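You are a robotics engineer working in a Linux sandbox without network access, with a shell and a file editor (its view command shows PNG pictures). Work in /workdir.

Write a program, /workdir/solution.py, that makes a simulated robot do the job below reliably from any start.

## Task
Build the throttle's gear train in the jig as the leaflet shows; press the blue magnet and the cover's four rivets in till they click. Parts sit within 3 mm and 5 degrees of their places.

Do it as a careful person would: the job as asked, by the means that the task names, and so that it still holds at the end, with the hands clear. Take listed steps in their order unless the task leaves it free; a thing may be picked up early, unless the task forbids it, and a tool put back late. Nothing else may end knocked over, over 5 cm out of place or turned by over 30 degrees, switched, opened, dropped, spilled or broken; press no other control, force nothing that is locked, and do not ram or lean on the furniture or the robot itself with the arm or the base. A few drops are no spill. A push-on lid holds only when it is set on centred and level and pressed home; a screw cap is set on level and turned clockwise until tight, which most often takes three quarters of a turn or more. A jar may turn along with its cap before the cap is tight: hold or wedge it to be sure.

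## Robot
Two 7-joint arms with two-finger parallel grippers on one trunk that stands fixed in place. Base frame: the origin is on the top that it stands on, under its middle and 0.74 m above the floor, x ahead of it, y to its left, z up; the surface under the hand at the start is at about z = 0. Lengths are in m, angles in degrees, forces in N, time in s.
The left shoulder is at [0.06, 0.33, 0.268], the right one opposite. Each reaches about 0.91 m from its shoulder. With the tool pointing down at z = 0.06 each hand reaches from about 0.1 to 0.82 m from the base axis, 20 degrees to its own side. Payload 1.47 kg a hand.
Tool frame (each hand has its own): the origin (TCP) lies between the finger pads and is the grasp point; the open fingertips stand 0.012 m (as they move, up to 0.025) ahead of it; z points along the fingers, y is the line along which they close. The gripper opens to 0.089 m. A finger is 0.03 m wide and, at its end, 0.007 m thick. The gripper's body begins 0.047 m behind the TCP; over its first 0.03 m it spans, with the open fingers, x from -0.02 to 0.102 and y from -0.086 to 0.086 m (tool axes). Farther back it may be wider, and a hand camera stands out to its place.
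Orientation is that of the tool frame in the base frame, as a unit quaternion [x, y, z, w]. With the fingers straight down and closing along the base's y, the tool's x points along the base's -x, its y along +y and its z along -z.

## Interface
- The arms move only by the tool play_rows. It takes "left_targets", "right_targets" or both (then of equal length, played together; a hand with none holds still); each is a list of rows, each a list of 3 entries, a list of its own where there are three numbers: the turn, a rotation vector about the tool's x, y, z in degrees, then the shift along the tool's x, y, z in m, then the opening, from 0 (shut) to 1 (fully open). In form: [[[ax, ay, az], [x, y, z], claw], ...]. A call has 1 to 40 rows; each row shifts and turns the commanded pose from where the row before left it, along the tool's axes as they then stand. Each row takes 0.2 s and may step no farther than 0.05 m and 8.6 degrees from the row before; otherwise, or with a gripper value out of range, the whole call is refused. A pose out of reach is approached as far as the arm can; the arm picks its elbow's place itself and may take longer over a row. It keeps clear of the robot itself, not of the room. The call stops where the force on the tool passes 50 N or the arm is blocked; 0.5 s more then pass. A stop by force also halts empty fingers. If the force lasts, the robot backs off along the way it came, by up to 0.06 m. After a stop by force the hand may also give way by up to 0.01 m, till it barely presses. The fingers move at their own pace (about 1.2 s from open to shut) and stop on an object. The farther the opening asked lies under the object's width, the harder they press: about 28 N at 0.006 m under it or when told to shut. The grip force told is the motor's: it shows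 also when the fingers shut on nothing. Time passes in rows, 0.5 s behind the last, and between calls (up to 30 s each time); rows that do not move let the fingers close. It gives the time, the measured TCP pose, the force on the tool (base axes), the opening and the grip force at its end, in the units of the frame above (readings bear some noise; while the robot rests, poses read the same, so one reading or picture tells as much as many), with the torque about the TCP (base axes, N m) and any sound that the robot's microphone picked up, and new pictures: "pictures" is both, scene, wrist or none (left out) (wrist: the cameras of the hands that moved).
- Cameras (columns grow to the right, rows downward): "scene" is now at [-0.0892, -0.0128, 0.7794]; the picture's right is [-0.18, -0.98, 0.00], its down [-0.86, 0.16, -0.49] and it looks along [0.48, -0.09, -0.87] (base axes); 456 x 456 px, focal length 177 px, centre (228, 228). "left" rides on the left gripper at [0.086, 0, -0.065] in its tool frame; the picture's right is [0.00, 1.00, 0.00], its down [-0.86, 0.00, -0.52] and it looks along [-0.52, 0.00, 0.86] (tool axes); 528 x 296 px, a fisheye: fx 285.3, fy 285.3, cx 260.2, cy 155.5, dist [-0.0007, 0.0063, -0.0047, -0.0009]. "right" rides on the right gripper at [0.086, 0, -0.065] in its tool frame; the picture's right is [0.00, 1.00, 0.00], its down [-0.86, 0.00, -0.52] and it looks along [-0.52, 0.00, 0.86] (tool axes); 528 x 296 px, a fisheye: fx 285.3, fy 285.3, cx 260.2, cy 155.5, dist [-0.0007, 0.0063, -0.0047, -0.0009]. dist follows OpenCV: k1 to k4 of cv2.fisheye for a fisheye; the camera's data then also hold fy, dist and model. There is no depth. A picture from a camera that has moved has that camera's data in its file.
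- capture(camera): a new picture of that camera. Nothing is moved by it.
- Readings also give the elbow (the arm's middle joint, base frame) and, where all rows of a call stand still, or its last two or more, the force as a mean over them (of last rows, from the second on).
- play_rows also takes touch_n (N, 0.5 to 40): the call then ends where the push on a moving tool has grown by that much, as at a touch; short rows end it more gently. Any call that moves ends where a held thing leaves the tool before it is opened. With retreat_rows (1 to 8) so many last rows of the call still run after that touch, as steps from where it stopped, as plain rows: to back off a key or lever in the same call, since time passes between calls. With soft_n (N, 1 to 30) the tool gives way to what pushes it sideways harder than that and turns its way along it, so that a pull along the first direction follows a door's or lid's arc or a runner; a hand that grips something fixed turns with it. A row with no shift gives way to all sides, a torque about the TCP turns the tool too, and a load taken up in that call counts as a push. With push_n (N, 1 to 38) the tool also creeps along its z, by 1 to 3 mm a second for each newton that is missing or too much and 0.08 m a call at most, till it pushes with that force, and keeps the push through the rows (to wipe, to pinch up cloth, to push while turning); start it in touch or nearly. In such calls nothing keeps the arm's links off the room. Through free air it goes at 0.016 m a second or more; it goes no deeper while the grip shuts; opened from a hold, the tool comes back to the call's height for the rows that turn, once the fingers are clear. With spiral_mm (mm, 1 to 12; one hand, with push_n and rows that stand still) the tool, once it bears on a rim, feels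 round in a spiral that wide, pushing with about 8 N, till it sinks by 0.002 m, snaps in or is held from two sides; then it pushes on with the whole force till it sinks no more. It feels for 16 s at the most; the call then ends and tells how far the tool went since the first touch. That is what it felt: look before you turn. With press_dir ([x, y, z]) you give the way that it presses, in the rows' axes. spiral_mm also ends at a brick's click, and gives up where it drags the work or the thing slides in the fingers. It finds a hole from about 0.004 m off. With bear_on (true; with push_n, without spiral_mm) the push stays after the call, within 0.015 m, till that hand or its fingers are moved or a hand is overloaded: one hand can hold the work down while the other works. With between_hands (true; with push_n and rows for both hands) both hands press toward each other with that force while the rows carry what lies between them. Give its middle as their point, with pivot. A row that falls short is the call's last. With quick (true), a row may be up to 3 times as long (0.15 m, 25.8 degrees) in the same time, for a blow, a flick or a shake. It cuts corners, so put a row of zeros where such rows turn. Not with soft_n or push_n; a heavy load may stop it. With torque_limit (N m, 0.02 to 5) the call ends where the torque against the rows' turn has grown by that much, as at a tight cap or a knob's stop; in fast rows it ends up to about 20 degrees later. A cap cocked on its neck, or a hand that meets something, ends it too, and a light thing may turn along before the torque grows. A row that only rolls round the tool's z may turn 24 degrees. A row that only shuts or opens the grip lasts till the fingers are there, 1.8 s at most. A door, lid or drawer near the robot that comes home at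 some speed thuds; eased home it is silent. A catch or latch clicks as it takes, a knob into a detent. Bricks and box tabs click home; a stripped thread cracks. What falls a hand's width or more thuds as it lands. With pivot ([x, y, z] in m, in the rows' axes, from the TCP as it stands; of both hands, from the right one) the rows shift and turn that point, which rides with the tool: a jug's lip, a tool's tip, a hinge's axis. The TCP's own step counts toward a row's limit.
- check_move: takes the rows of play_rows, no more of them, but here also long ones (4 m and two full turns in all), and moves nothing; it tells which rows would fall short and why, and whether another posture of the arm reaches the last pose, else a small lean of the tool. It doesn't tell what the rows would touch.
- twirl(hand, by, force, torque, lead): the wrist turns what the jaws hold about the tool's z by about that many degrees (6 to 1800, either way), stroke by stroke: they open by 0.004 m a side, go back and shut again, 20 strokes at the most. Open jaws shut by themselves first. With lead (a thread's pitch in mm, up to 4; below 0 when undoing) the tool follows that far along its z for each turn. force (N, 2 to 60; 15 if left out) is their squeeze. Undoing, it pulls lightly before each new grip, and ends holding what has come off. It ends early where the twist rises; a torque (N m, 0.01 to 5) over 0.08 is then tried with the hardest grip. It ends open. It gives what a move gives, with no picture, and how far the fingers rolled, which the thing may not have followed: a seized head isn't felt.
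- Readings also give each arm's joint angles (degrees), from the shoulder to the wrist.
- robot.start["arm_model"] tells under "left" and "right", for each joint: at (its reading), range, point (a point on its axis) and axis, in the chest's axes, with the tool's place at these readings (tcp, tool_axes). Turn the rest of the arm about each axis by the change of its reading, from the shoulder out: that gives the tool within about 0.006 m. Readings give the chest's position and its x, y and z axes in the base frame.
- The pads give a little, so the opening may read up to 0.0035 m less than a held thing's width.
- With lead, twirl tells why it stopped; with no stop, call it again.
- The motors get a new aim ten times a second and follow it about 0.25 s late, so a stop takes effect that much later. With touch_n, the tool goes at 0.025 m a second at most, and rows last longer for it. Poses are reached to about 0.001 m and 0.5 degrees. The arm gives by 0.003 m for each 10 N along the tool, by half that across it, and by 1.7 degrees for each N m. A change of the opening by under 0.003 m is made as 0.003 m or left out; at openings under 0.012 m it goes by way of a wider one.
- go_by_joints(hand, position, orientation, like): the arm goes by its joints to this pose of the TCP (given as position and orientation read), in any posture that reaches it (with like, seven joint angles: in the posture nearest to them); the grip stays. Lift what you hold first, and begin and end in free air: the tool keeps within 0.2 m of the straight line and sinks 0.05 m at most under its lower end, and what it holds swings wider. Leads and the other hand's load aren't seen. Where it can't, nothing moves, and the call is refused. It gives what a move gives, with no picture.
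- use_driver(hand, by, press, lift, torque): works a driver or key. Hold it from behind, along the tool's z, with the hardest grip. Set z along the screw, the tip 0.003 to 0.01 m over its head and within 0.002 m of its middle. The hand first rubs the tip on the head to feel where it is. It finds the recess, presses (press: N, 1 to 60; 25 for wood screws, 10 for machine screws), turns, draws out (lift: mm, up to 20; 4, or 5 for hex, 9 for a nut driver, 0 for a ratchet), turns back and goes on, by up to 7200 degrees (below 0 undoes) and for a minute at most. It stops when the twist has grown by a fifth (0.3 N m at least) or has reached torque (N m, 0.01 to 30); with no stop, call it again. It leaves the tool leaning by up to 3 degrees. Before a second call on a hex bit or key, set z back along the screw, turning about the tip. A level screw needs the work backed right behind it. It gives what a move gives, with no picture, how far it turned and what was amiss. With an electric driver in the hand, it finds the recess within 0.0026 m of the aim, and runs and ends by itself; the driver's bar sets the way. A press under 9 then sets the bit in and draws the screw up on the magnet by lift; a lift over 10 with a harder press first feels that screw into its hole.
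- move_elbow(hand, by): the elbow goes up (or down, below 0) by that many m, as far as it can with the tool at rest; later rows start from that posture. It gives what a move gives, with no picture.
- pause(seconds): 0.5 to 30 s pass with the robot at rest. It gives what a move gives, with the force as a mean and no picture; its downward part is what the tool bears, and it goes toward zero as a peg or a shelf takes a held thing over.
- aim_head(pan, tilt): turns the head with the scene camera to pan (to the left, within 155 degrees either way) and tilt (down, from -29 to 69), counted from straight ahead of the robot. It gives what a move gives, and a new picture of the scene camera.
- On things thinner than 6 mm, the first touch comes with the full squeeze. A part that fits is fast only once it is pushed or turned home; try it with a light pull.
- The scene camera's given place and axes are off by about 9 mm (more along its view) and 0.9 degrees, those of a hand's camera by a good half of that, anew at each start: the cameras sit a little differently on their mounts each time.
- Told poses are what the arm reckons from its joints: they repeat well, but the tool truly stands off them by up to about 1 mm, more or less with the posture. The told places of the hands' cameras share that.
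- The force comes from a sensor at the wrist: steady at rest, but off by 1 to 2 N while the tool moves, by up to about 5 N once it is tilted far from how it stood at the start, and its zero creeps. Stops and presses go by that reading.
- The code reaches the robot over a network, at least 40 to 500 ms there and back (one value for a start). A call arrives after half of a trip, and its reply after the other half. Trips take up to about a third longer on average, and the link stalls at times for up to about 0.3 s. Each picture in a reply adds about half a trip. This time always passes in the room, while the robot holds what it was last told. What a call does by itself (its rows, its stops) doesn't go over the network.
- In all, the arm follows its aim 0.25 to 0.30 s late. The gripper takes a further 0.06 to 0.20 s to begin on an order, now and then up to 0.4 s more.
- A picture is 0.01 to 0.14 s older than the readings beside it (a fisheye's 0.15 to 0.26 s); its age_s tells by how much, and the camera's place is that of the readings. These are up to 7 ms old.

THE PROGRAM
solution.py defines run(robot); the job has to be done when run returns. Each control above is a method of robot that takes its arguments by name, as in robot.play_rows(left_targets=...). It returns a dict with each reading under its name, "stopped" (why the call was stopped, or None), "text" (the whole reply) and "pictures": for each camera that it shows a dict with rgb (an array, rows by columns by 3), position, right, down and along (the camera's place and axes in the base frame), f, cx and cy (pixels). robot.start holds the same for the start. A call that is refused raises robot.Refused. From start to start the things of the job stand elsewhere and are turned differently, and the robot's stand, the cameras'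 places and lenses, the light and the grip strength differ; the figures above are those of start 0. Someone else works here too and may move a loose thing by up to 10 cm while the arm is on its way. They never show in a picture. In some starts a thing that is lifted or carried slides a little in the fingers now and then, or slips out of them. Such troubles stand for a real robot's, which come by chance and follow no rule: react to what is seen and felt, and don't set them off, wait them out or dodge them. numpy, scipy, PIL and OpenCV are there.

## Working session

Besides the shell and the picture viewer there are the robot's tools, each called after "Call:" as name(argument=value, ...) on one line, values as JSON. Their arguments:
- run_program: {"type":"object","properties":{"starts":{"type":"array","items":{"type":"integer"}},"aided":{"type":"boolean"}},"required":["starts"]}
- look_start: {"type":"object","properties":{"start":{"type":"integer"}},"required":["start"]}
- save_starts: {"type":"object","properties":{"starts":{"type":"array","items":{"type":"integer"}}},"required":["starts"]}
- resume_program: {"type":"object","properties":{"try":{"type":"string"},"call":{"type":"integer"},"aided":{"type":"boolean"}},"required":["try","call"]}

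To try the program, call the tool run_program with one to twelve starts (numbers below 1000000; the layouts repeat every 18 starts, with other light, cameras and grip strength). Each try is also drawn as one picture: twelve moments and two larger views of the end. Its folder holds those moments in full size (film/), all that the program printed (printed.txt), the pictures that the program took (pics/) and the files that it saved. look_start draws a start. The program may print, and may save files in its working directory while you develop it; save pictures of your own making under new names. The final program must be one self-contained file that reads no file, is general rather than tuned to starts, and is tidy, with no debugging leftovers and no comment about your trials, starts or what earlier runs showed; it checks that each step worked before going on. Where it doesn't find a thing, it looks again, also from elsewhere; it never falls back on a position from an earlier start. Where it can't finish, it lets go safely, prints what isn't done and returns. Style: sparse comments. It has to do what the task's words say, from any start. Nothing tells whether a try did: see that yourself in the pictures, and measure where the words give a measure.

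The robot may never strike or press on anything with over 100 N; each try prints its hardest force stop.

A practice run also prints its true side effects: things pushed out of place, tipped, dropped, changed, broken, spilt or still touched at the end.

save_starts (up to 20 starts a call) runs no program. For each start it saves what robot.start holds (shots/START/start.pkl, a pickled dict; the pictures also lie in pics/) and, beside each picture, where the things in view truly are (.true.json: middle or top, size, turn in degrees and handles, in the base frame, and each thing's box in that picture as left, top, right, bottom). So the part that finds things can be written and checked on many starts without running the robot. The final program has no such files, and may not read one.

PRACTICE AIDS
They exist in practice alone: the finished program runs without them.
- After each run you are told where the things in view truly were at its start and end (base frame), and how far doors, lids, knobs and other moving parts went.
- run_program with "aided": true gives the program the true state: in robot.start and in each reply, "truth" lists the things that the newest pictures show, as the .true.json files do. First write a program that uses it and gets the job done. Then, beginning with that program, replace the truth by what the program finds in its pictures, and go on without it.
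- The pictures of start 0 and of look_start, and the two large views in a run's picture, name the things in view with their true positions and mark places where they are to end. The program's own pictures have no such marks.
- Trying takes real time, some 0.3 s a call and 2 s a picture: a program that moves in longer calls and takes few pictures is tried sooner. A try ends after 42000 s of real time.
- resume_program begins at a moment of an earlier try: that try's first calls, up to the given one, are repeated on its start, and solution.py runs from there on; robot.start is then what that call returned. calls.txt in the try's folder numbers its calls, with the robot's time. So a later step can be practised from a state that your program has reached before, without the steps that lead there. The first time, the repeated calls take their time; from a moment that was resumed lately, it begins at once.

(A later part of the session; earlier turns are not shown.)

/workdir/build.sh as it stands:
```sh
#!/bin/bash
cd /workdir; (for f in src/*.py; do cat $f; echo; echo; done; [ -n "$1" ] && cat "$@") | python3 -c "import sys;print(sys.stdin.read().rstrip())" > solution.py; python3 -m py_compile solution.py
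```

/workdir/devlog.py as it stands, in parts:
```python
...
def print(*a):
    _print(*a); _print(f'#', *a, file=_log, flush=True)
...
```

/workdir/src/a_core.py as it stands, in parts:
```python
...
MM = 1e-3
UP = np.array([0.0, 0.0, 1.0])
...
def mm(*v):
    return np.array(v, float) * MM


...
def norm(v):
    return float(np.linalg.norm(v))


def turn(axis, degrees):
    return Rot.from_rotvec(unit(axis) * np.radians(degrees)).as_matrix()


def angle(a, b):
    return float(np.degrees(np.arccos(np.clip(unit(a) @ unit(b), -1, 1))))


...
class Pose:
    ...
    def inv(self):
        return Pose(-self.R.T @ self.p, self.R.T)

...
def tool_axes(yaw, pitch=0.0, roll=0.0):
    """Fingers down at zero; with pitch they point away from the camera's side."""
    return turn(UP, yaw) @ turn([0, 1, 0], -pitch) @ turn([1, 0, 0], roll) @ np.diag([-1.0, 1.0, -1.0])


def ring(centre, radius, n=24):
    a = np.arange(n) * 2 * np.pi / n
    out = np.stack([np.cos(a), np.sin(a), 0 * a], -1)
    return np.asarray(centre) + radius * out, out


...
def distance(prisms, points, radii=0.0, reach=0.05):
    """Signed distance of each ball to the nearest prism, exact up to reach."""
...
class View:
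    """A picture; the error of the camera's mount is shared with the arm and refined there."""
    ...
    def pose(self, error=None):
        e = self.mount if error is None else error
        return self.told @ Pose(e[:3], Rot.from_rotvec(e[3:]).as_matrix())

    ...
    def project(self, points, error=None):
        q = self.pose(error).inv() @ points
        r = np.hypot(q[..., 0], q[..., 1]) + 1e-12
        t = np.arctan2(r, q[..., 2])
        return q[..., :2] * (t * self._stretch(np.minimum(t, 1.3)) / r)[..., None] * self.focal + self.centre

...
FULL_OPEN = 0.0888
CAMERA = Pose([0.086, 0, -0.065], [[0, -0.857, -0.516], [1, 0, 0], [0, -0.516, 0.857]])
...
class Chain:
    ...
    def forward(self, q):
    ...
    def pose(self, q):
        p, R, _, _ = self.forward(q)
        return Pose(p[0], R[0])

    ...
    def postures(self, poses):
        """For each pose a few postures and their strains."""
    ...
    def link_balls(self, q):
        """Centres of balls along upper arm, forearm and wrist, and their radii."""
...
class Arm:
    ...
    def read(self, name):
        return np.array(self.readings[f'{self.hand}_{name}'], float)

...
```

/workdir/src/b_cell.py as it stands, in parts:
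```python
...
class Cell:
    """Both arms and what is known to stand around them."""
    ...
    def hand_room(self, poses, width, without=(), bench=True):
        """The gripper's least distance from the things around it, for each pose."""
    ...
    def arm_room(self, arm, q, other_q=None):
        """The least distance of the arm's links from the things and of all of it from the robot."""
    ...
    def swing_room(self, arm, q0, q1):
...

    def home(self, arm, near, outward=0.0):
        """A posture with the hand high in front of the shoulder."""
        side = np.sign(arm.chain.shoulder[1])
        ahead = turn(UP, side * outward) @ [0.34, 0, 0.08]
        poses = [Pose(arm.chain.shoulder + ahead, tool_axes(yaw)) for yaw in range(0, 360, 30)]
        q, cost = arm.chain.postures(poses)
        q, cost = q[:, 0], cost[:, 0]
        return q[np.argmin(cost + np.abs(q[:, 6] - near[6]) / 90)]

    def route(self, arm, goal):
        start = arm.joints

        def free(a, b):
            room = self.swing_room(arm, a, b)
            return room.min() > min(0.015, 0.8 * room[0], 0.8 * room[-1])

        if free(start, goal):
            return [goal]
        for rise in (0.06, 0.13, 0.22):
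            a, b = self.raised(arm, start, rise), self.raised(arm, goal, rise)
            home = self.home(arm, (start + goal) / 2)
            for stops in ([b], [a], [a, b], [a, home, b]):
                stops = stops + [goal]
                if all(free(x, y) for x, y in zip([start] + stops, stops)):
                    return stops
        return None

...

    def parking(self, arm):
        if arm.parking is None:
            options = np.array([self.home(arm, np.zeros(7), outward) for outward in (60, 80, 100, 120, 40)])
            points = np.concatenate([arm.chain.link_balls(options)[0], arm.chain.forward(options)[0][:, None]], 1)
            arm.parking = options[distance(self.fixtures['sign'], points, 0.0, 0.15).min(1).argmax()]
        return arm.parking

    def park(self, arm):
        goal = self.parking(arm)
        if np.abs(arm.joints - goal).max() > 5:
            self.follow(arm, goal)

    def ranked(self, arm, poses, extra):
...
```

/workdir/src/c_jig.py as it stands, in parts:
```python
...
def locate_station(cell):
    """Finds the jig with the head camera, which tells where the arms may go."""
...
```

```bash
cd /workdir && cat devlog.py ex5.py cam.py mont.py; ls runs; ls shots/0 shots/0/pics
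```

```text
import pickle, sys, time
_log = open('log.txt', 'w')
_call = Arm.call
_N = [0]
_print = print
def print(*a):
    _print(*a); _print(f'#', *a, file=_log, flush=True)
def note(*a):
    _print(f'#', *a, file=_log, flush=True)
def _r(v, n=1): return np.round(np.array(v, float), n).tolist()
def _logged(self, control, **kw):
    t0 = time.process_time()
    try: rep = _call(self, control, **kw)
    except Exception as e:
        _print('REFUSED', control, e, kw.get('like'), file=_log, flush=True); raise
    _N[0] += 1
    who = sys._getframe(1); names = []
    while who and len(names) < 4:
        if who.f_code.co_name not in ('play', '_look', '_logged'): names.append(who.f_code.co_name)
        who = who.f_back
    opts = {k: (_r(v, 2) if k in ('press_dir', 'like') else v) for k, v in kw.items() if k not in ('hand', 'position', 'orientation', 'camera') and not k.endswith('targets')}
    rows = kw.get(self.hand + '_targets')
    extra = [l for l in rep['text'].split('\n') if not l.startswith(('t:', 'left_', 'right_', 'chest', 'head pan', 'pictures', 'left joints', 'right joints'))]
    _print(_N[0], f"t{rep['t']} cpu{t0:.0f}", self.hand[0], '<'.join(names), len(rows) if rows else '', opts or '', 'p', _r(self.pose.p*1e3), 'F', _r(self.force), 'w', round(self.width*1e3, 1), 'g', rep.get(self.hand+'_grip_force'), ('J', _r(self.joints, 0)) if control == 'go_by_joints' else '', ' | '.join(extra), file=_log, flush=True)
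    return rep
Arm.call = _logged
_look0 = Arm.look
def _look(self):
    view = _look0(self)
    who = sys._getframe(1).f_code.co_name
    if who == 'look_at': who = sys._getframe(2).f_code.co_name
    view.name = f'v_{_N[0]:03d}_{who}'
    pickle.dump(dict(rgb=view.rgb, focal=view.focal, centre=view.centre, dist=view.dist, told=(view.told.p, view.told.R), tool=(view.tool.p, view.tool.R), width=view.width, mount=view.mount.copy(), hand=self.hand, truth=self.readings.get('truth')), open(view.name + '.pkl', 'wb'))
    return view
Arm.look = _look
def run(robot):
    cell = Cell(robot)
    locate_station(cell)
    for h, spots in (('left', [(-130, 290), (90, 330), (100, 60)]), ('right', [(-140, -20), (70, -270), (-130, -280)])):
        arm = cell.arms[h]
        calibrate_hand(cell, arm)
        for x, y in spots:
            cell.look_at(cell.jig @ mm(x, y, 0), 0.41, (0, 15), [arm])
    pickle.dump(dict(mount={h: a.mount for h, a in cell.arms.items()}, jig={h: (a.jig.p, a.jig.R) for h, a in cell.arms.items()}), open('cal.pkl', 'wb'))
import numpy as np, cv2, pickle
from scipy.spatial.transform import Rotation as Rot
from scipy.optimize import least_squares
from scipy import ndimage as ndi
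class Cam:
    def __init__(s, d, err=np.zeros(6)):
        s.d = d; s.rgb = d['rgb']; s.f = d['f']; s.fy = d.get('fy', d['f']); s.cx = d['cx']; s.cy = d['cy']
        s.k = np.array(d['dist']) if 'dist' in d else None
        R = np.array([d['right'], d['down'], d['along']]).T
        u, _, vt = np.linalg.svd(R); s.R0 = u @ vt; s.p0 = np.array(d['position'])
        s.set(err)
    def set(s, e):
        s.p = s.p0 + s.R0 @ e[:3]; s.R = s.R0 @ Rot.from_rotvec(e[3:6]).as_matrix(); return s
    def proj(s, P):
        q = (np.asarray(P) - s.p) @ s.R
        if s.k is None: return np.stack([s.f*q[...,0]/q[...,2]+s.cx, s.f*q[...,1]/q[...,2]+s.cy], -1)
        r = np.hypot(q[...,0], q[...,1]) + 1e-12; t = np.arctan2(r, q[...,2]); t2 = t*t
        td = t*(1+t2*(s.k[0]+t2*(s.k[1]+t2*(s.k[2]+t2*s.k[3]))))
        return np.stack([s.f*td*q[...,0]/r+s.cx, s.fy*td*q[...,1]/r+s.cy], -1)
    def ray(s, uv):
        uv = np.asarray(uv, float); x = (uv[...,0]-s.cx)/s.f; y = (uv[...,1]-s.cy)/s.fy
        if s.k is None: d = np.stack([x, y, np.ones_like(x)], -1)
        else:
            td = np.hypot(x, y)+1e-12; t = td.copy()
            for _ in range(6):
                t2 = t*t; t = td/(1+t2*(s.k[0]+t2*(s.k[1]+t2*(s.k[2]+t2*s.k[3]))))
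            d = np.stack([np.sin(t)*x/td, np.sin(t)*y/td, np.cos(t)], -1)
        d = d @ s.R.T
        return d/np.linalg.norm(d, axis=-1, keepdims=True)
    def onz(s, uv, z):
        d = s.ray(uv); return s.p + d*((z-s.p[2])/d[...,2:3])
    def ortho(s, c, z, half, res, yaw=0):
        g = np.arange(-half, half+1e-9, res); X, Y = np.meshgrid(-g, -g, indexing='ij')
        a = np.radians(yaw)
        P = np.stack([c[0]+X*np.cos(a)-Y*np.sin(a), c[1]+X*np.sin(a)+Y*np.cos(a), np.full_like(X, z)], -1); uv = s.proj(P).astype(np.float32)
        return cv2.remap(s.rgb, uv[...,0], uv[...,1], cv2.INTER_CUBIC)
def load(f, err=np.zeros(6)): return Cam(pickle.load(open(f, 'rb')), err)
def tri(obs):
    A = np.zeros((3,3)); b = np.zeros(3)
    for c, uv in obs:
        d = c.ray(uv); M = np.eye(3)-np.outer(d, d); A += M; b += M@c.p
    return np.linalg.solve(A, b)
def circ(c, r, n=36):
    a = np.arange(n)*2*np.pi/n
    N = np.stack([np.cos(a), np.sin(a), 0*a], -1)
    return np.asarray(c)+r*N, N
def edges(cam, img, P, N, sign, reach=3.0):
    """edge offsets along the image normal; sign>0: brighter outward"""
    uv = cam.proj(P); T = np.cross([0,0,1.], N)
    t = cam.proj(P+1e-4*T)-uv; n = np.stack([t[:,1], -t[:,0]], -1); n /= np.linalg.norm(n, axis=1, keepdims=True)
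    n *= np.sign(((cam.proj(P+1e-4*N)-uv)*n).sum(1))[:,None]
    st = 0.25; s = np.arange(-reach-0.5, reach+0.51, st)
    Q = uv[:,None]+s[None,:,None]*n[:,None]
    v = ndi.map_coordinates(img, [Q[...,1], Q[...,0]], order=3, mode='nearest')
    g = (v[:,4:]-v[:,:-4])*sign; s = s[2:-2]
    i = np.clip(g.argmax(1), 1, len(s)-2); k = np.arange(len(P))
    a, b, c = g[k,i-1], g[k,i], g[k,i+1]
    off = s[i]+st*np.clip(0.5*(a-c)/np.minimum(a-2*b+c, -1e-6), -1, 1)
    ok = (b >= a)&(b >= c)&(uv[:,0]>3)&(uv[:,0]<img.shape[1]-4)&(uv[:,1]>3)&(uv[:,1]<img.shape[0]-4)
    return uv+off[:,None]*n, n, b*ok
def overlay(cam, curves, centre, half, sc, gamma=1.0):
    u, v = cam.proj(np.array(centre)); 
    M = np.array([[-1/sc, 0, u+half], [0, -1/sc, v+half]])
    n = int(2*half*sc)
    im = cv2.warpAffine(cam.rgb, M, (n, n), flags=cv2.INTER_CUBIC|cv2.WARP_INVERSE_MAP)
    im = (255*(im/255.)**gamma).astype(np.uint8)[...,::-1].copy()
    for P in curves:
        uv = cam.proj(P); q = np.stack([(u+half-uv[:,0])*sc, (v+half-uv[:,1])*sc], -1)
        for a in q: cv2.circle(im, (int(a[0]*16), int(a[1]*16)), 14, (0,255,0), -1, cv2.LINE_AA, 4)
    return im
def grid(ims, cols, out):
    H=max(i.shape[0] for i in ims);W=max(i.shape[1] for i in ims)
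    ims=[np.pad(i,((0,H-i.shape[0]),(0,W-i.shape[1]),(0,0))) for i in ims]
    while len(ims)%cols: ims.append(ims[0]*0)
    cv2.imwrite(out,np.vstack([np.hstack(ims[i:i+cols]) for i in range(0,len(ims),cols)]))
import sys,pickle,cv2,numpy as np,glob
# mont.py out scale cols files...
out,sc,cols=sys.argv[1],float(sys.argv[2]),int(sys.argv[3])
ims=[]
for f in sys.argv[4:]:
    if f.endswith('.pkl'): im=pickle.load(open(f,'rb'))['rgb'][...,::-1]
    else: im=cv2.imread(f)
    if im.shape[0]==296: im=im[::-1,::-1]
    im=cv2.resize(np.ascontiguousarray(im),None,fx=sc,fy=sc,interpolation=cv2.INTER_CUBIC)
    cv2.putText(im,f.split('/')[-1][:-4],(5,15),0,0.5,(0,255,255),1)
    ims.append(im)
H=max(i.shape[0] for i in ims);W=max(i.shape[1] for i in ims)
ims=[np.pad(i,((0,H-i.shape[0]),(0,W-i.shape[1]),(0,0))) for i in ims]
while len(ims)%cols: ims.append(ims[0]*0)
cv2.imwrite(out,np.vstack([np.hstack(ims[i:i+cols]) for i in range(0,len(ims),cols)]))
002_start1
003_start6
004_start6
005_start6
006_start6
007_start10
008_start10
009_start10
009_start6
shots/0:
pics
start.pkl

shots/0/pics:
000_left.json
000_left.png
000_left.true.json
000_right.json
000_right.png
000_right.true.json
000_scene.json
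000_scene.png
000_scene.true.json
```

```bash
cd /workdir && sed -i "s/f\"t{rep\['t'\]} cpu/f\"t{self.readings['t']} cpu/" devlog.py && grep -n "cpu" devlog.py | head -2 && ./build.sh devlog.py ex5.py && tail -5 runs/009_start6/log.txt
```

```text
24:    _print(_N[0], f"t{self.readings['t']} cpu{t0:.0f}", self.hand[0], '<'.join(names), len(rows) if rows else '', opts or '', 'p', _r(self.pose.p*1e3), 'F', _r(self.force), 'w', round(self.width*1e3, 1), 'g', rep.get(self.hand+'_grip_force'), ('J', _r(self.joints, 0)) if control == 'go_by_joints' else '', ' | '.join(extra), file=_log, flush=True)
1 t3.5 cpu1 r swing_to<follow<park<travel  {'like': [-8.86, -19.63, -1.8, 121.27, -0.45, 78.41, -70.5]} p [431.1, -400.8, 321.3] F [0.0, 0.2, 0.0] w 88.8 g 0.1 ('J', [-8.0, -20.0, -3.0, 121.0, -0.0, 78.0, -70.0]) 
2 t5.9 cpu1 r swing_to<follow<park<travel  {'like': [-60.02, -26.67, -0.0, 122.64, 0.0, 84.01, 0.0]} p [229.8, -623.7, 348.4] F [-0.1, 0.3, 0.2] w 88.8 g 0.0 ('J', [-59.0, -27.0, -1.0, 123.0, -0.0, 84.0, 1.0]) 
3 t7.9 cpu1 l swing_to<follow<travel<look_at  {'like': [22.96, -6.9, -0.02, 124.47, 32.93, 70.1, -110.69]} p [398.6, 65.8, 249.6] F [0.1, -0.2, -0.3] w 88.8 g 0.0 ('J', [23.0, -7.0, -0.0, 124.0, 33.0, 70.0, -110.0]) 
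```

View /workdir/start0/pics/000_scene.png

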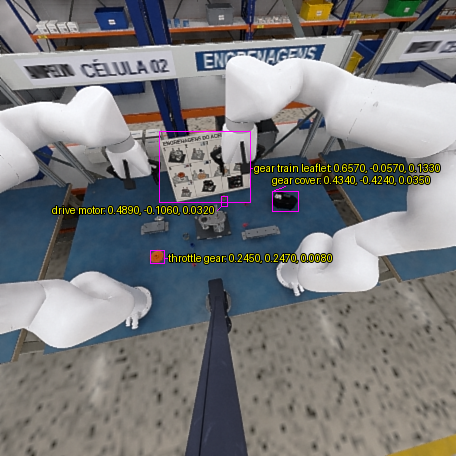

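Call:
run_program(starts=[6,10], aided=true)

```text
start 6: the program ran to its end; ended at 62 s after 37 calls; force stops 0; side effects: none; picture: runs/010_start6/film.png
truly, at the start (base frame, m): drive motor middle [0.304, 0.415, 0.032], turned 172.0 degrees; idler axle middle [0.4, 0.345, 0.029], turned -90.0 degrees; coil spring middle [0.321, 0.266, 0.006], turned -63.0 degrees; throttle gear middle [0.231, 0.226, 0.008], turned 176.0 degrees; idler gear middle [0.184, 0.094, 0.014], turned -130.0 degrees; gear cover middle [0.397, -0.183, 0.035], turned -70.0 degrees; magnet rotor middle [0.35, 0.127, 0.007], turned -92.0 degrees; push rivet middle [0.389, 0.177, 0.007], turned 165.0 degrees; push rivet middle [0.24, -0.348, 0.007], turned -145.0 degrees; push rivet middle [0.246, 0.027, 0.007], turned 30.0 degrees; push rivet middle [0.328, -0.296, 0.007], turned -129.0 degrees; gear train leaflet middle [0.641, 0.115, 0.133], turned -101.0 degrees
truly, at the end (base frame, m): drive motor middle [0.304, 0.415, 0.032], turned 172.0 degrees; idler axle middle [0.4, 0.345, 0.029], turned -90.0 degrees; coil spring middle [0.321, 0.266, 0.006], turned -63.0 degrees; throttle gear middle [0.231, 0.226, 0.008], turned 176.0 degrees; idler gear middle [0.184, 0.094, 0.014], turned -130.0 degrees; gear cover middle [0.397, -0.183, 0.035], turned -70.0 degrees; magnet rotor middle [0.35, 0.127, 0.007], turned -92.0 degrees; push rivet middle [0.389, 0.177, 0.007], turned 165.0 degrees; push rivet middle [0.24, -0.348, 0.007], turned -145.0 degrees; push rivet middle [0.246, 0.027, 0.007], turned 30.0 degrees; push rivet middle [0.328, -0.296, 0.007], turned -129.0 degrees
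left 5 0.24 [-0.31 -3.79 -8.92 13.89 -1.67  2.11] [359.33  -3.63   0.  ] -0.33
right 5 0.21 [ -2.56   0.26 -10.67  -9.14   2.6   -6.74] [359.98  -2.47   0.  ] -0.26

start 10: the program crashed; ended at 33 s after 17 calls; force stops 0; side effects: none; picture: runs/010_start10/film.png
truly, at the start (base frame, m): drive motor middle [0.286, 0.098, 0.032], turned -94.0 degrees; idler axle middle [0.145, 0.138, 0.029], turned -45.0 degrees; coil spring middle [0.398, -0.025, 0.006], turned -32.0 degrees; throttle gear middle [0.177, 0.303, 0.008], turned -136.0 degrees; idler gear middle [0.109, -0.004, 0.014], turned 8.0 degrees; gear cover middle [0.54, -0.205, 0.035], turned 133.0 degrees; magnet rotor middle [0.235, 0.012, 0.007], turned 13.0 degrees; push rivet middle [0.168, -0.138, 0.007], turned -152.0 degrees; push rivet middle [0.458, -0.041, 0.007], turned -93.0 degrees; push rivet middle [0.375, -0.479, 0.007], turned -16.0 degrees; push rivet middle [0.461, -0.15, 0.007], turned 35.0 degrees; gear train leaflet middle [0.593, 0.045, 0.133], turned -48.0 degrees
truly, at the end (base frame, m): drive motor middle [0.286, 0.098, 0.032], turned -94.0 degrees; idler axle middle [0.145, 0.138, 0.029], turned -45.0 degrees; coil spring middle [0.398, -0.025, 0.006], turned -32.0 degrees; throttle gear middle [0.177, 0.303, 0.008], turned -136.0 degrees; idler gear middle [0.109, -0.004, 0.014], turned 8.0 degrees; gear cover middle [0.54, -0.205, 0.035], turned 133.0 degrees; magnet rotor middle [0.235, 0.012, 0.007], turned 13.0 degrees; push rivet middle [0.168, -0.138, 0.007], turned -152.0 degrees; push rivet middle [0.458, -0.041, 0.007], turned -93.0 degrees; push rivet middle [0.375, -0.479, 0.007], turned -16.0 degrees; push rivet middle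 [0.461, -0.15, 0.007], turned 35.0 degrees; gear train leaflet middle [0.593, 0.045, 0.133], turned -48.0 degrees
left 5 0.47 [-0.16  3.61 -6.92  0.13  6.05 11.02] [ 363.74 -137.1     0.  ] 44.83
looking: no free way for the arm
looking: no free way for the arm
looking: no free way for the arm
Traceback (most recent call last):
  File "solution.py", line 837, in run
    calibrate_hand(cell, arm)
    ~~~~~~~~~~~~~~^^^^^^^^^^^
  File "solution.py", line 770, in calibrate_hand
    view = cell.look_at(cell.jig @ mm(0, 31, 90), 0.26, arms=[arm])
  File "solution.py", line 639, in look_at
    raise Trouble('no place to look from')
<run_path>.Trouble: no place to look from
```

```bash
cd /workdir && cut -c1-260 runs/010_start10/log.txt; ls runs/010_start6; python3 mont.py v/m.png 1 3 runs/010_start6/v_*.pkl
```

```text
1 t4.1 cpu1 r swing_to<follow<park<travel  {'like': [-60.0, -26.67, -0.0, 122.65, -0.0, 84.01, -0.01]} p [229.5, -624.6, 348.1] F [-0.2, 0.4, 0.4] w 88.8 g 0.0 ('J', [-58.0, -27.0, -1.0, 123.0, -0.0, 84.0, 1.0]) 
2 t6.0 cpu1 l swing_to<follow<travel<look_at  {'like': [40.49, 16.84, 0.0, 94.68, 29.44, 81.11, -117.44]} p [376.1, -90.1, 250.0] F [0.2, 0.6, 0.5] w 88.8 g 0.1 ('J', [39.0, 17.0, 2.0, 95.0, 29.0, 81.0, -117.0]) 
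3 t6.0 cpu1 l look<look_at<calibrate_hand<run   p [376.1, -90.1, 250.0] F [0.2, 0.6, 0.5] w 88.8 g None  taken
4 t8.9 cpu2 l swing_to<follow<travel<calibrate_hand  {'like': [58.07, 14.34, -0.0, 108.75, 0.01, 56.91, -135.0]} p [339.3, -118.5, 169.8] F [0.4, 0.3, 0.1] w 88.8 g 0.1 ('J', [55.0, 14.0, 3.0, 109.0, -1.0, 57.0, -135.0]) 
5 t8.9 cpu2 l look<calibrate_hand<run<<module>   p [339.3, -118.5, 169.8] F [0.4, 0.3, 0.1] w 88.8 g None  taken
6 t12.8 cpu2 l swing_to<follow<travel<calibrate_hand  {'like': [58.07, 14.34, -0.0, 108.75, 0.01, 56.91, -45.0]} p [339.5, -118.2, 169.6] F [0.1, -0.1, 0.0] w 88.8 g 0.1 ('J', [58.0, 14.0, 1.0, 109.0, -0.0, 57.0, -45.0]) 
7 t12.8 cpu2 l look<calibrate_hand<run<<module>   p [339.5, -118.2, 169.6] F [0.1, -0.1, 0.0] w 88.8 g None  taken
8 t16.7 cpu3 l swing_to<follow<travel<calibrate_hand  {'like': [58.07, 14.34, -0.0, 108.75, 0.01, 56.91, 45.0]} p [339.2, -118.5, 169.5] F [0.2, 0.1, -0.1] w 88.8 g 0.1 ('J', [60.0, 14.0, -2.0, 109.0, 1.0, 57.0, 45.0]) 
9 t16.7 cpu3 l look<calibrate_hand<run<<module>   p [339.2, -118.5, 169.5] F [0.2, 0.1, -0.1] w 88.8 g None  taken
10 t20.6 cpu4 l swing_to<follow<travel<calibrate_hand  {'like': [58.07, 14.34, -0.0, 108.75, 0.01, 56.91, 135.0]} p [339.4, -118.4, 169.9] F [0.2, -0.2, -0.1] w 88.8 g 0.1 ('J', [59.0, 14.0, -1.0, 109.0, 0.0, 57.0, 135.0]) 
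11 t20.6 cpu4 l look<calibrate_hand<run<<module>   p [339.4, -118.4, 169.9] F [0.2, -0.2, -0.1] w 88.8 g None  taken
# left 5 0.47 [-0.16  3.61 -6.92  0.13  6.05 11.02] [ 363.74 -137.1     0.  ] 44.83
12 t27.3 cpu4 l swing_to<follow<travel<look_at  {'like': [62.86, -33.24, -0.29, 138.63, 31.94, 75.5, -95.83]} p [101.9, -3.0, 310.2] F [0.0, 0.2, 0.3] w 88.8 g 0.0 ('J', [63.0, -33.0, -0.0, 139.0, 32.0, 76.0, -96.0]) 
13 t27.3 cpu4 l look<look_at<run<<module>   p [101.9, -3.0, 310.2] F [0.0, 0.2, 0.3] w 88.8 g None  taken
14 t30.0 cpu4 l swing_to<follow<travel<look_at  {'like': [7.21, -52.87, -1.25, 147.42, 27.48, 97.85, -112.63]} p [214.4, 195.4, 309.7] F [0.2, 0.0, 0.5] w 88.8 g 0.1 ('J', [8.0, -53.0, -2.0, 148.0, 27.0, 98.0, -112.0]) 
15 t30.0 cpu4 l look<look_at<run<<module>   p [214.4, 195.4, 309.7] F [0.2, 0.0, 0.5] w 88.8 g None  taken
16 t32.4 cpu4 l swing_to<follow<travel<look_at  {'like': [32.89, -17.44, -0.05, 128.91, 31.88, 54.99, -72.65]} p [392.8, 16.0, 310.0] F [0.5, 0.1, 0.6] w 88.8 g 0.2 ('J', [32.0, -17.0, 0.0, 129.0, 32.0, 55.0, -73.0]) 
17 t32.4 cpu4 l look<look_at<run<<module>   p [392.8, 16.0, 310.0] F [0.5, 0.1, 0.6] w 88.8 g None  taken
# looking: no free way for the arm
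# looking: no free way for the arm
# looking: no free way for the arm
cal.pkl
calls.txt
film
film.png
log.txt
pics
printed.txt
solution.py
v_004_calibrate_hand.pkl
v_006_calibrate_hand.pkl
v_008_calibrate_hand.pkl
v_010_calibrate_hand.pkl
v_012_calibrate_hand.pkl
v_014_run.pkl
v_016_run.pkl
v_018_run.pkl
v_023_calibrate_hand.pkl
v_025_calibrate_hand.pkl
v_027_calibrate_hand.pkl
v_029_calibrate_hand.pkl
v_031_calibrate_hand.pkl
v_033_run.pkl
v_035_run.pkl
v_037_run.pkl
```

View /workdir/v/m.png

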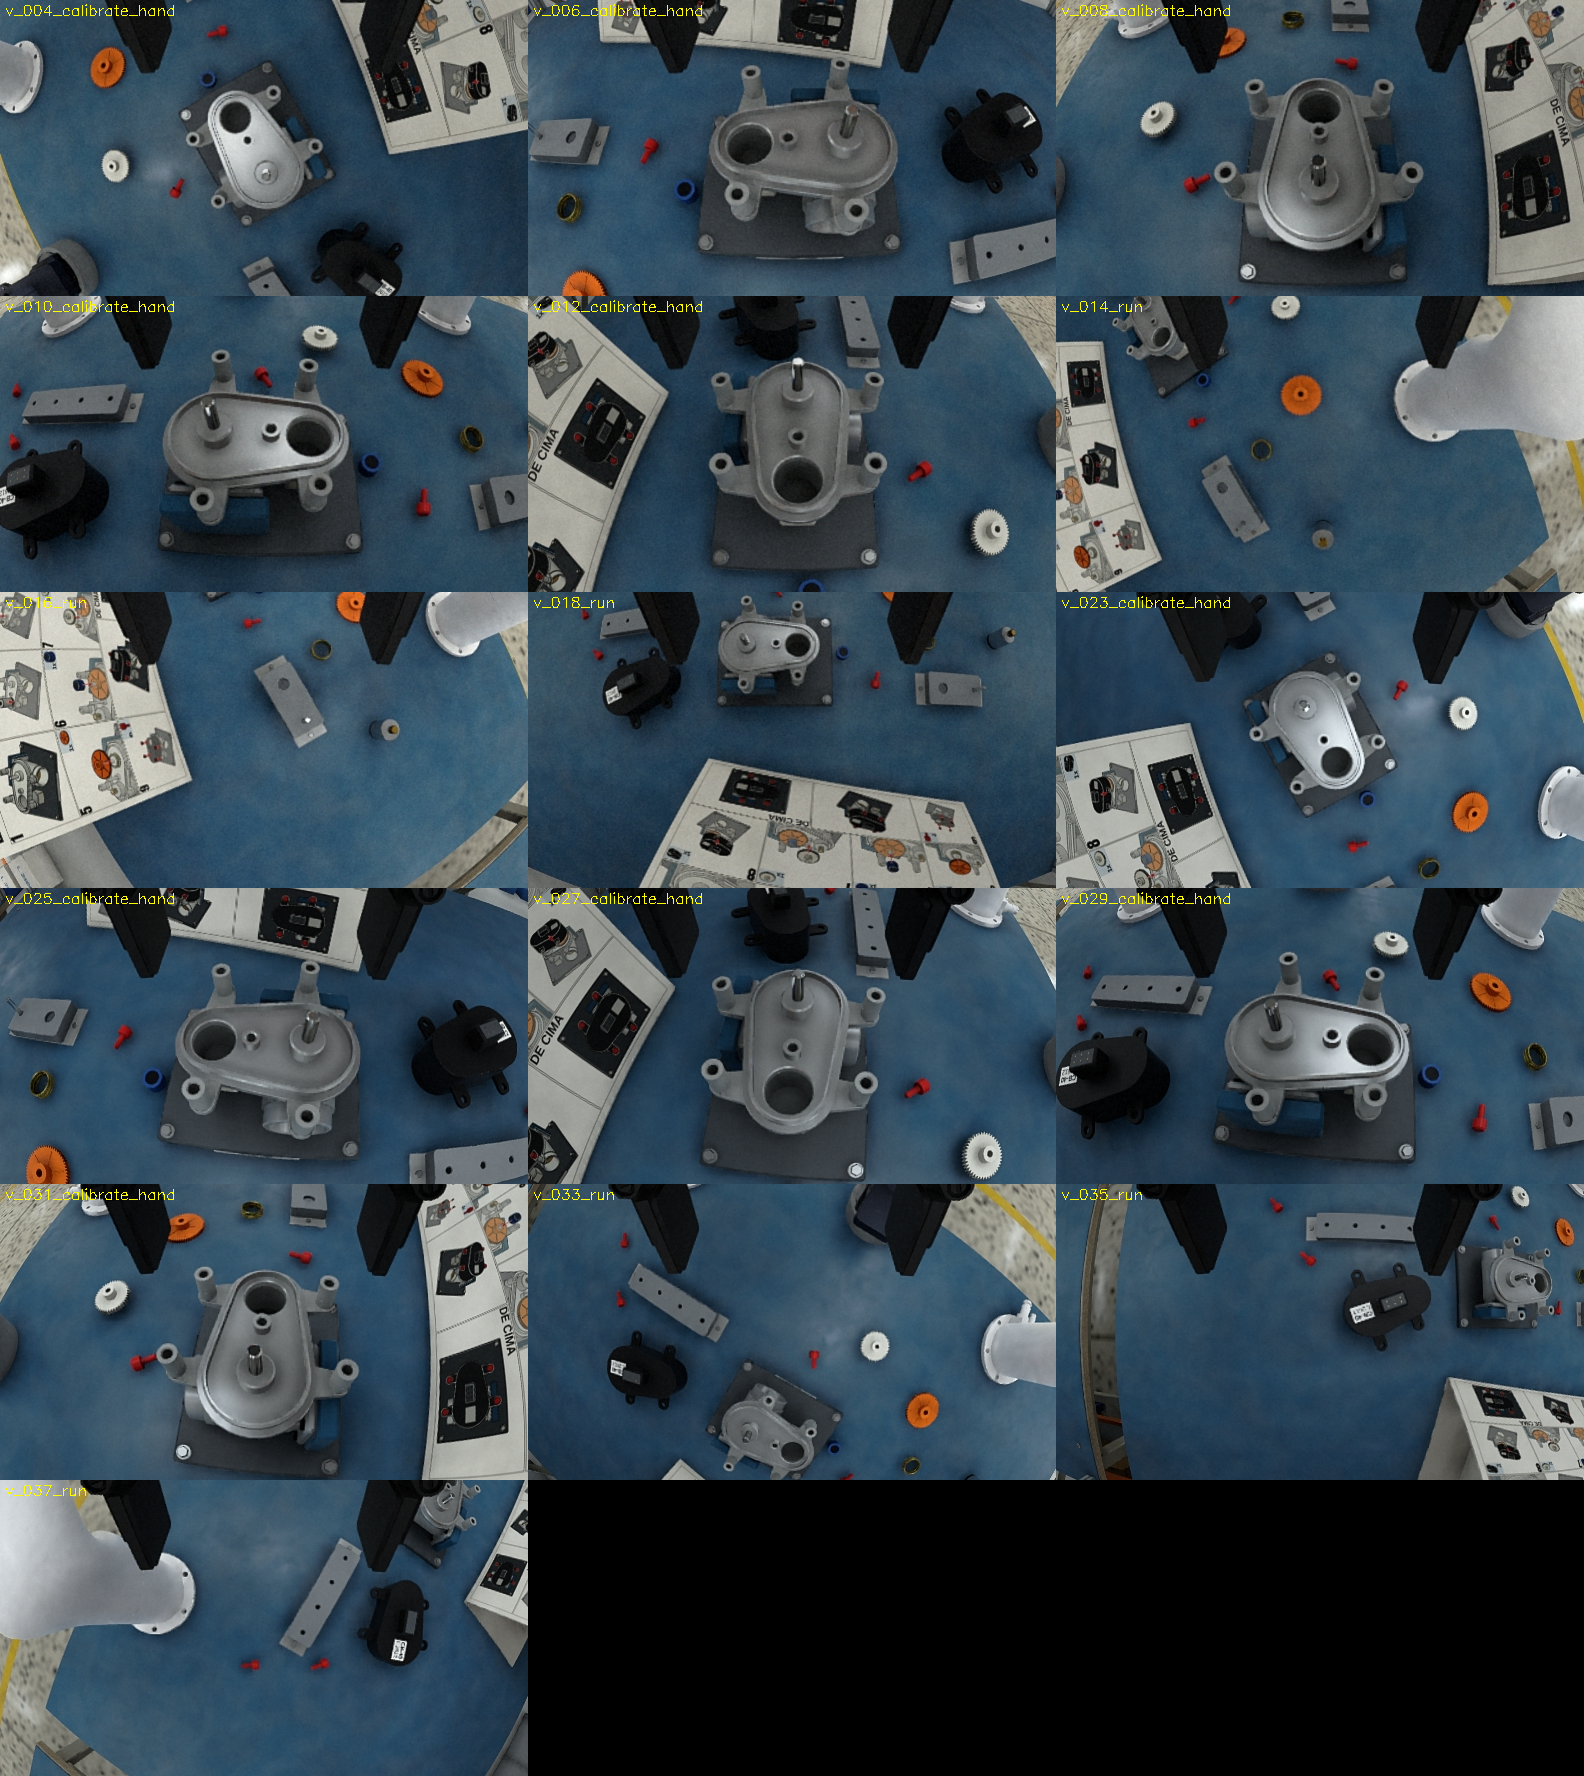

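```bash
cd /workdir && cat > off.py <<'EOF'
# offline helpers: load the program's code and saved views
import pickle, glob, sys, numpy as np, cv2
exec(compile(''.join(open(f).read() + '\n' for f in sorted(glob.glob('/workdir/src/*.py'))), 'prog', 'exec'))
np.set_printoptions(precision=2, suppress=True, linewidth=160)
class Fake:
    class Refused(Exception): pass
    def __init__(s, n): s.start = pickle.load(open(f'/workdir/shots/{n % 18}/start.pkl', 'rb'))
def set_joints(arm, q):
    arm.readings[f'{arm.hand}_joint angles'] = list(q); p = arm.chain.pose(np.array(q, float))
    arm.readings[f'{arm.hand}_position'] = p.p; arm.readings[f'{arm.hand}_orientation'] = Rot.from_matrix(p.R).as_quat(); arm.aim = p
def load(f, mount=None):
    d = pickle.load(open(f, 'rb'))
    if 'told' in d:
        R = d['told'][1]
        pic = dict(rgb=d['rgb'], f=d['focal'][0], fy=d['focal'][1], cx=d['centre'][0], cy=d['centre'][1], dist=d['dist'], position=d['told'][0], right=R[:, 0], down=R[:, 1], along=R[:, 2])
        v = View(pic, d['mount'] if mount is None else mount, Pose(*d['tool']), d['width']); v.truth = d.get('truth'); v.hand = d['hand']
    else:
        v = View(d, np.zeros(6) if mount is None else mount); v.tool = v.told @ CAMERA.inv(); v.width = FULL_OPEN
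    v.name = f.split('/')[-1][:-4]
    return v
def zoom(view, centre, half, sc, curves=(), gamma=1.0, pix=(), label=None, rgb=None):
    u, v = view.project(np.array(centre))
    M = np.array([[-1/sc, 0, u+half], [0, -1/sc, v+half]]); n = int(2*half*sc)
    im = cv2.warpAffine(view.rgb if rgb is None else rgb, M, (n, n), flags=cv2.INTER_CUBIC | cv2.WARP_INVERSE_MAP)
    im = (255*(im/255.)**gamma).astype(np.uint8)[..., ::-1].copy()
    for uvs, col in [(view.project(P), (0, 255, 0)) for P in curves] + [(p, (255, 0, 255)) for p in pix]:
        for a in np.stack([(u+half-uvs[:, 0])*sc, (v+half-uvs[:, 1])*sc], -1): cv2.circle(im, (int(a[0]*16), int(a[1]*16)), 13, col, -1, cv2.LINE_AA, 4)
    if label: cv2.putText(im, label, (3, 14), 0, 0.45, (0, 255, 255), 1)
    return im
def grid(ims, cols, out='/workdir/v/m.png'):
    H = max(i.shape[0] for i in ims); W = max(i.shape[1] for i in ims)
    ims = [np.pad(i, ((0, H-i.shape[0]), (0, W-i.shape[1]), (0, 0))) for i in ims]
    while len(ims) % cols: ims.append(ims[0]*0)
    cv2.imwrite(out, np.vstack([np.hstack(ims[i:i+cols]) for i in range(0, len(ims), cols)]))
EOF
cat > t1.py <<'EOF'
from off import *
cell = Cell(Fake(10)); locate_station(cell)
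L, R = cell.arms['left'], cell.arms['right']
set_joints(R, [-58,-27,-1,123,0,84,1]); set_joints(L, [32,-17,0,129,32,55,-73])
g = cell.parking(L); print(g, L.chain.pose(g).p)
print(cell.swing_room(L, L.joints, g)*1e3)
q = np.linspace(L.joints, g, 20)
poses = [Pose(p, R) for p, R in zip(*L.chain.forward(q)[:2])]
print(cell.hand_room(poses, 0.088)*1e3, cell.arm_room(L, q)*1e3)
print(cell.route(L, g))
EOF
python3 t1.py; ls runs/004_start6/
```

```text
[-119.99  -26.67    0.    122.65    0.     84.03    0.  ] [-0.11  0.62  0.35]
[  20.     20.     20.     20.     20.     20.     20.      8.07  -10.98  -28.97  -45.85  -61.58  -76.11  -89.39 -101.38 -105.05 -107.36 -115.54 -119.66
 -133.04 -145.12 -155.84 -164.68 -165.92 -166.38 -167.49 -167.72 -167.63 -167.54 -167.47 -167.41 -166.61 -163.68 -163.51 -160.18 -150.52 -139.4  -126.86
 -112.93  -97.67  -81.12  -63.33  -44.38  -24.32   -3.22   18.83   20.     20.     20.     20.     20.     20.     20.  ]
[  20.     20.     20.    -14.55  -60.49  -97.46 -110.84 -135.04 -164.26 -166.31 -167.6  -167.4  -163.54 -144.25 -108.25  -62.36   -7.75   20.     20.
   20.  ] [  50.     50.     31.34   -7.42  -41.16  -69.25  -91.2  -106.63 -115.28 -117.04 -111.92 -100.08  -81.8   -57.49  -27.66    7.04   45.91   50.     50.
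   50.  ]
None
calls.txt
film
film.png
pics
printed.txt
solution.py
x_coil_spring_0.pkl
x_coil_spring_1.pkl
x_cover_0.pkl
x_cover_1.pkl
x_cover_2.pkl
x_drive_motor_0.pkl
x_drive_motor_1.pkl
x_idler_axle_0.pkl
x_idler_axle_1.pkl
x_idler_gear_0.pkl
x_idler_gear_1.pkl
x_jig_00.pkl
x_jig_01.pkl
x_jig_02.pkl
x_jig_03.pkl
x_jig_04.pkl
x_jig_05.pkl
x_jig_06.pkl
x_jig_07.pkl
x_jig_08.pkl
x_jig_09.pkl
x_jig_10.pkl
x_magnet_rotor_0.pkl
x_magnet_rotor_1.pkl
x_rack_0.pkl
x_rack_1.pkl
x_rivet_0.pkl
x_throttle_gear_0.pkl
x_throttle_gear_1.pkl
```

```bash
cd /workdir && python3 - <<'EOF'
import re
s = open('src/b_cell.py').read()
old = s[s.index("    def home(self"):s.index("    def route(self")]
new = '''    def home(self, arm, near, outward=0.0, ahead=0.3):
        """A posture with the hand high in front of the shoulder."""
        side = np.sign(arm.chain.shoulder[1])
        spot = arm.chain.shoulder + turn(UP, side * outward) @ [ahead, 0, 0.08]
        q, cost = arm.chain.postures([Pose(spot, tool_axes(yaw)) for yaw in range(0, 360, 30)])
        q, cost = q[:, 0], cost[:, 0]
        return q[np.argmin(cost + np.abs(q[:, 6] - near[6]) / 90)]

'''
s = s.replace(old, new)
old = s[s.index("    def parking(self"):s.index("    def park(self")]
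new = '''    def parking(self, arm):
        """A posture as far out to the arm's own side as the sign's frame allows."""
        if arm.parking is None:
            for outward in (-30, -15, 0, 15, 30, 45, 60):
                q = self.home(arm, np.zeros(7), outward, 0.27)
                links, radii = arm.chain.link_balls(q)
                if arm.parking is not None and distance(self.fixtures['sign'], links, radii).min() < 0.025:
                    break
                arm.parking = q
        return arm.parking

'''
s = s.replace(old, new)
open('src/b_cell.py', 'w').write(s)
EOF
python3 t1.py
cat > t2.py <<'EOF'
from off import *
ML = np.array([-0.31,-3.79,-8.92,13.89,-1.67,2.11])*1e-3; MR = np.array([-2.56,0.26,-10.67,-9.14,2.6,-6.74])*1e-3
T = dict(drive_motor=(304,415,32), idler_axle=(400,345,29), coil_spring=(321,266,6), throttle_gear=(231,226,8), idler_gear=(184,94,14), magnet_rotor=(350,127,7))
ims = []
for n, p in T.items():
    for k in (0, 1):
        v = load(f'runs/004_start6/x_{n}_{k}.pkl', ML)
        d = norm(v.eye - mm(*p)); h = {'drive_motor':42,'idler_axle':35,'throttle_gear':34,'idler_gear':28}.get(n, 22)*1e-3/d*285
        ims.append(zoom(v, mm(*p), h, 190/h, gamma=0.7, label=f'{n} d{d*1e3:.0f} slant {angle(v.eye-mm(*p), UP):.0f}'))
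grid(ims, 4)
EOF
python3 t2.py
```

```text
[  0.01 -40.43   0.   131.73   0.    88.71   0.01] [0.33 0.33 0.35]
[20.   20.   20.   20.   20.   20.   20.   20.   20.   20.   20.   20.   20.   20.   20.   20.   20.   20.   20.   20.   20.   20.   20.   20.   20.   15.61
  9.26]
[20.   20.   20.   20.   20.   20.   20.   20.   20.   20.   20.   20.   20.   20.   20.   20.   20.   20.   18.12  9.26] [50.   50.   50.   50.   50.   50.   50.   50.   50.   50.   50.   50.   50.   50.   50.   50.   50.   50.   49.49 49.15]
[array([  0.01, -40.43,   0.  , 131.73,   0.  ,  88.71,   0.01])]
```

View /workdir/v/m.png

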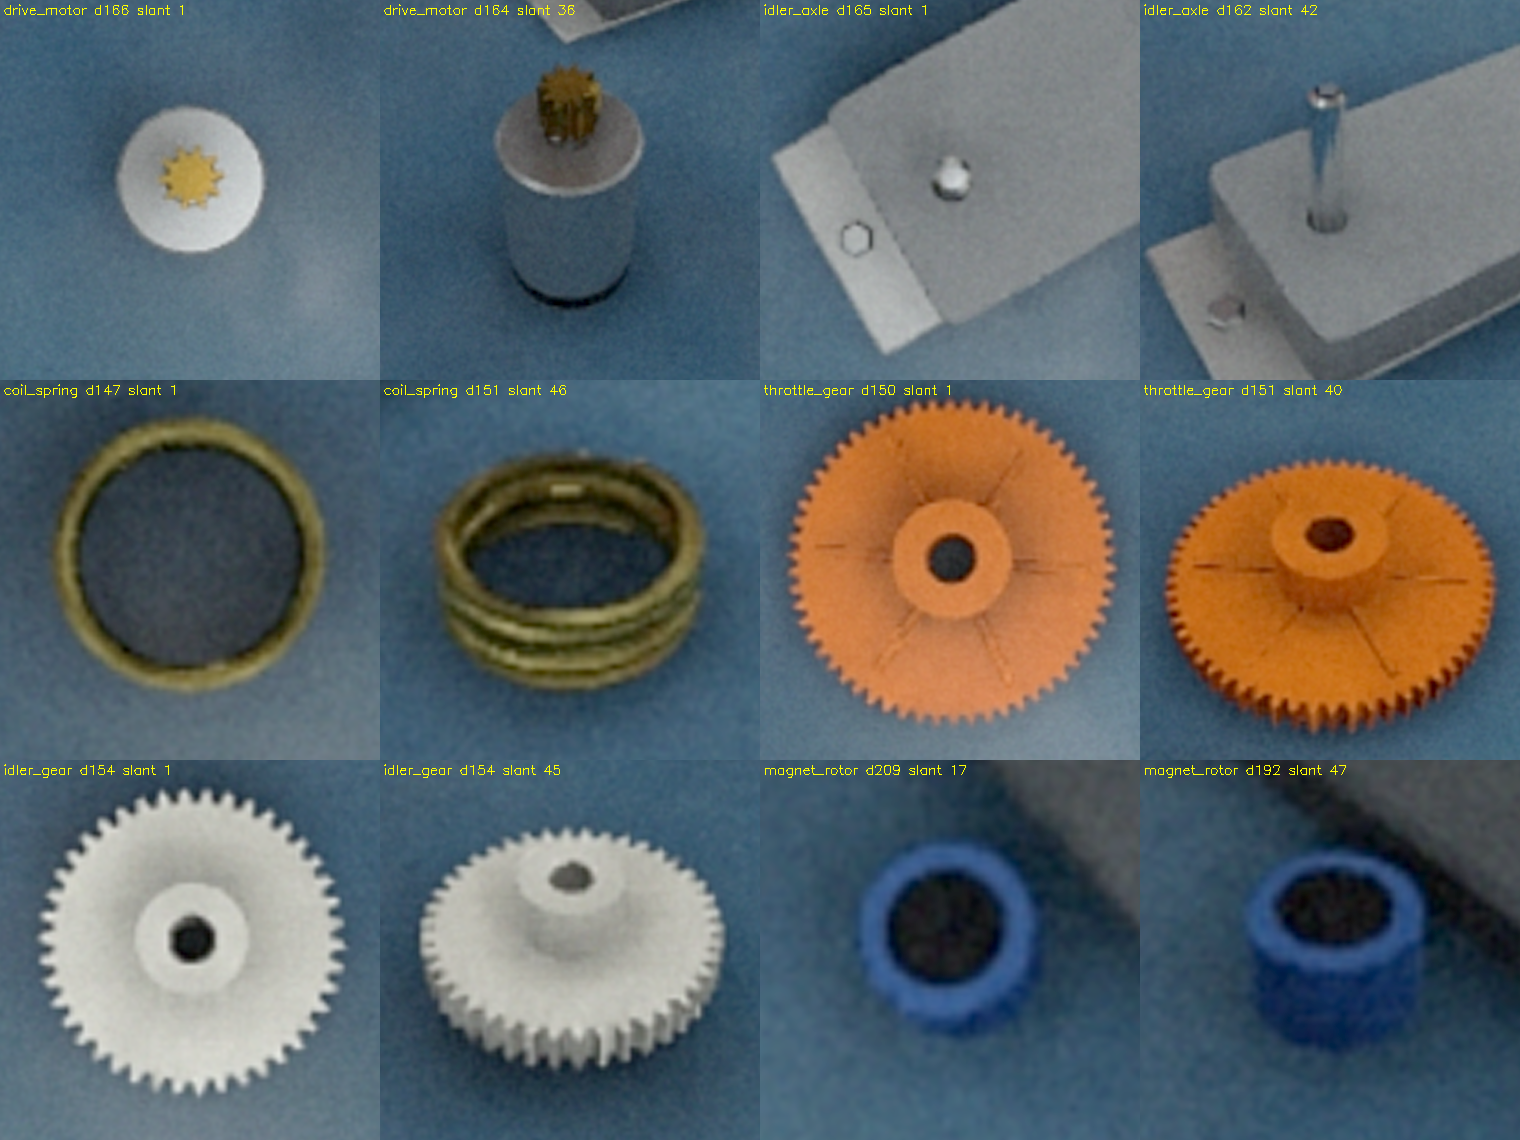

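```bash
cd /workdir && cat > t2.py <<'EOF'
from off import *
ML = np.array([-0.31,-3.79,-8.92,13.89,-1.67,2.11])*1e-3
T = dict(drive_motor=(304,415,32), idler_axle=(400,345,29), coil_spring=(321,266,6), throttle_gear=(231,226,8), idler_gear=(184,94,14), magnet_rotor=(350,127,7))
# circles (z, r, fit?)
C = dict(drive_motor=[(50,15),(64,6),(3,14),(0,14)], idler_axle=[(52,3),(20,3.5)], coil_spring=[(10.5,16),(10.5,13),(1.5,16)],
         throttle_gear=[(16,9.3),(16,4.2),(6,9.3),(6,28.5),(0,28.5)], idler_gear=[(27,7),(27,3.2),(17,7),(17,20.5),(11,20.5)], magnet_rotor=[(13,10),(13,7),(0,10)])
ims = []
for n, p in T.items():
    for k in (0, 1):
        v = load(f'runs/004_start6/x_{n}_{k}.pkl', ML)
        d = norm(v.eye - mm(*p)); h = {'drive_motor':42,'idler_axle':35,'throttle_gear':34,'idler_gear':28}.get(n, 22)*1e-3/d*285
        ims.append(zoom(v, mm(*p), h, 190/h, [ring(mm(p[0]-0.6,p[1]-1,z), r*MM, 40 if r>5 else 16)[0] for z, r in C[n]], gamma=0.7, label=f'{n} {d*1e3*h/285/190:.3f}mm/px'))
grid(ims, 4)
EOF
python3 t2.py
```

```text
(no output)
```

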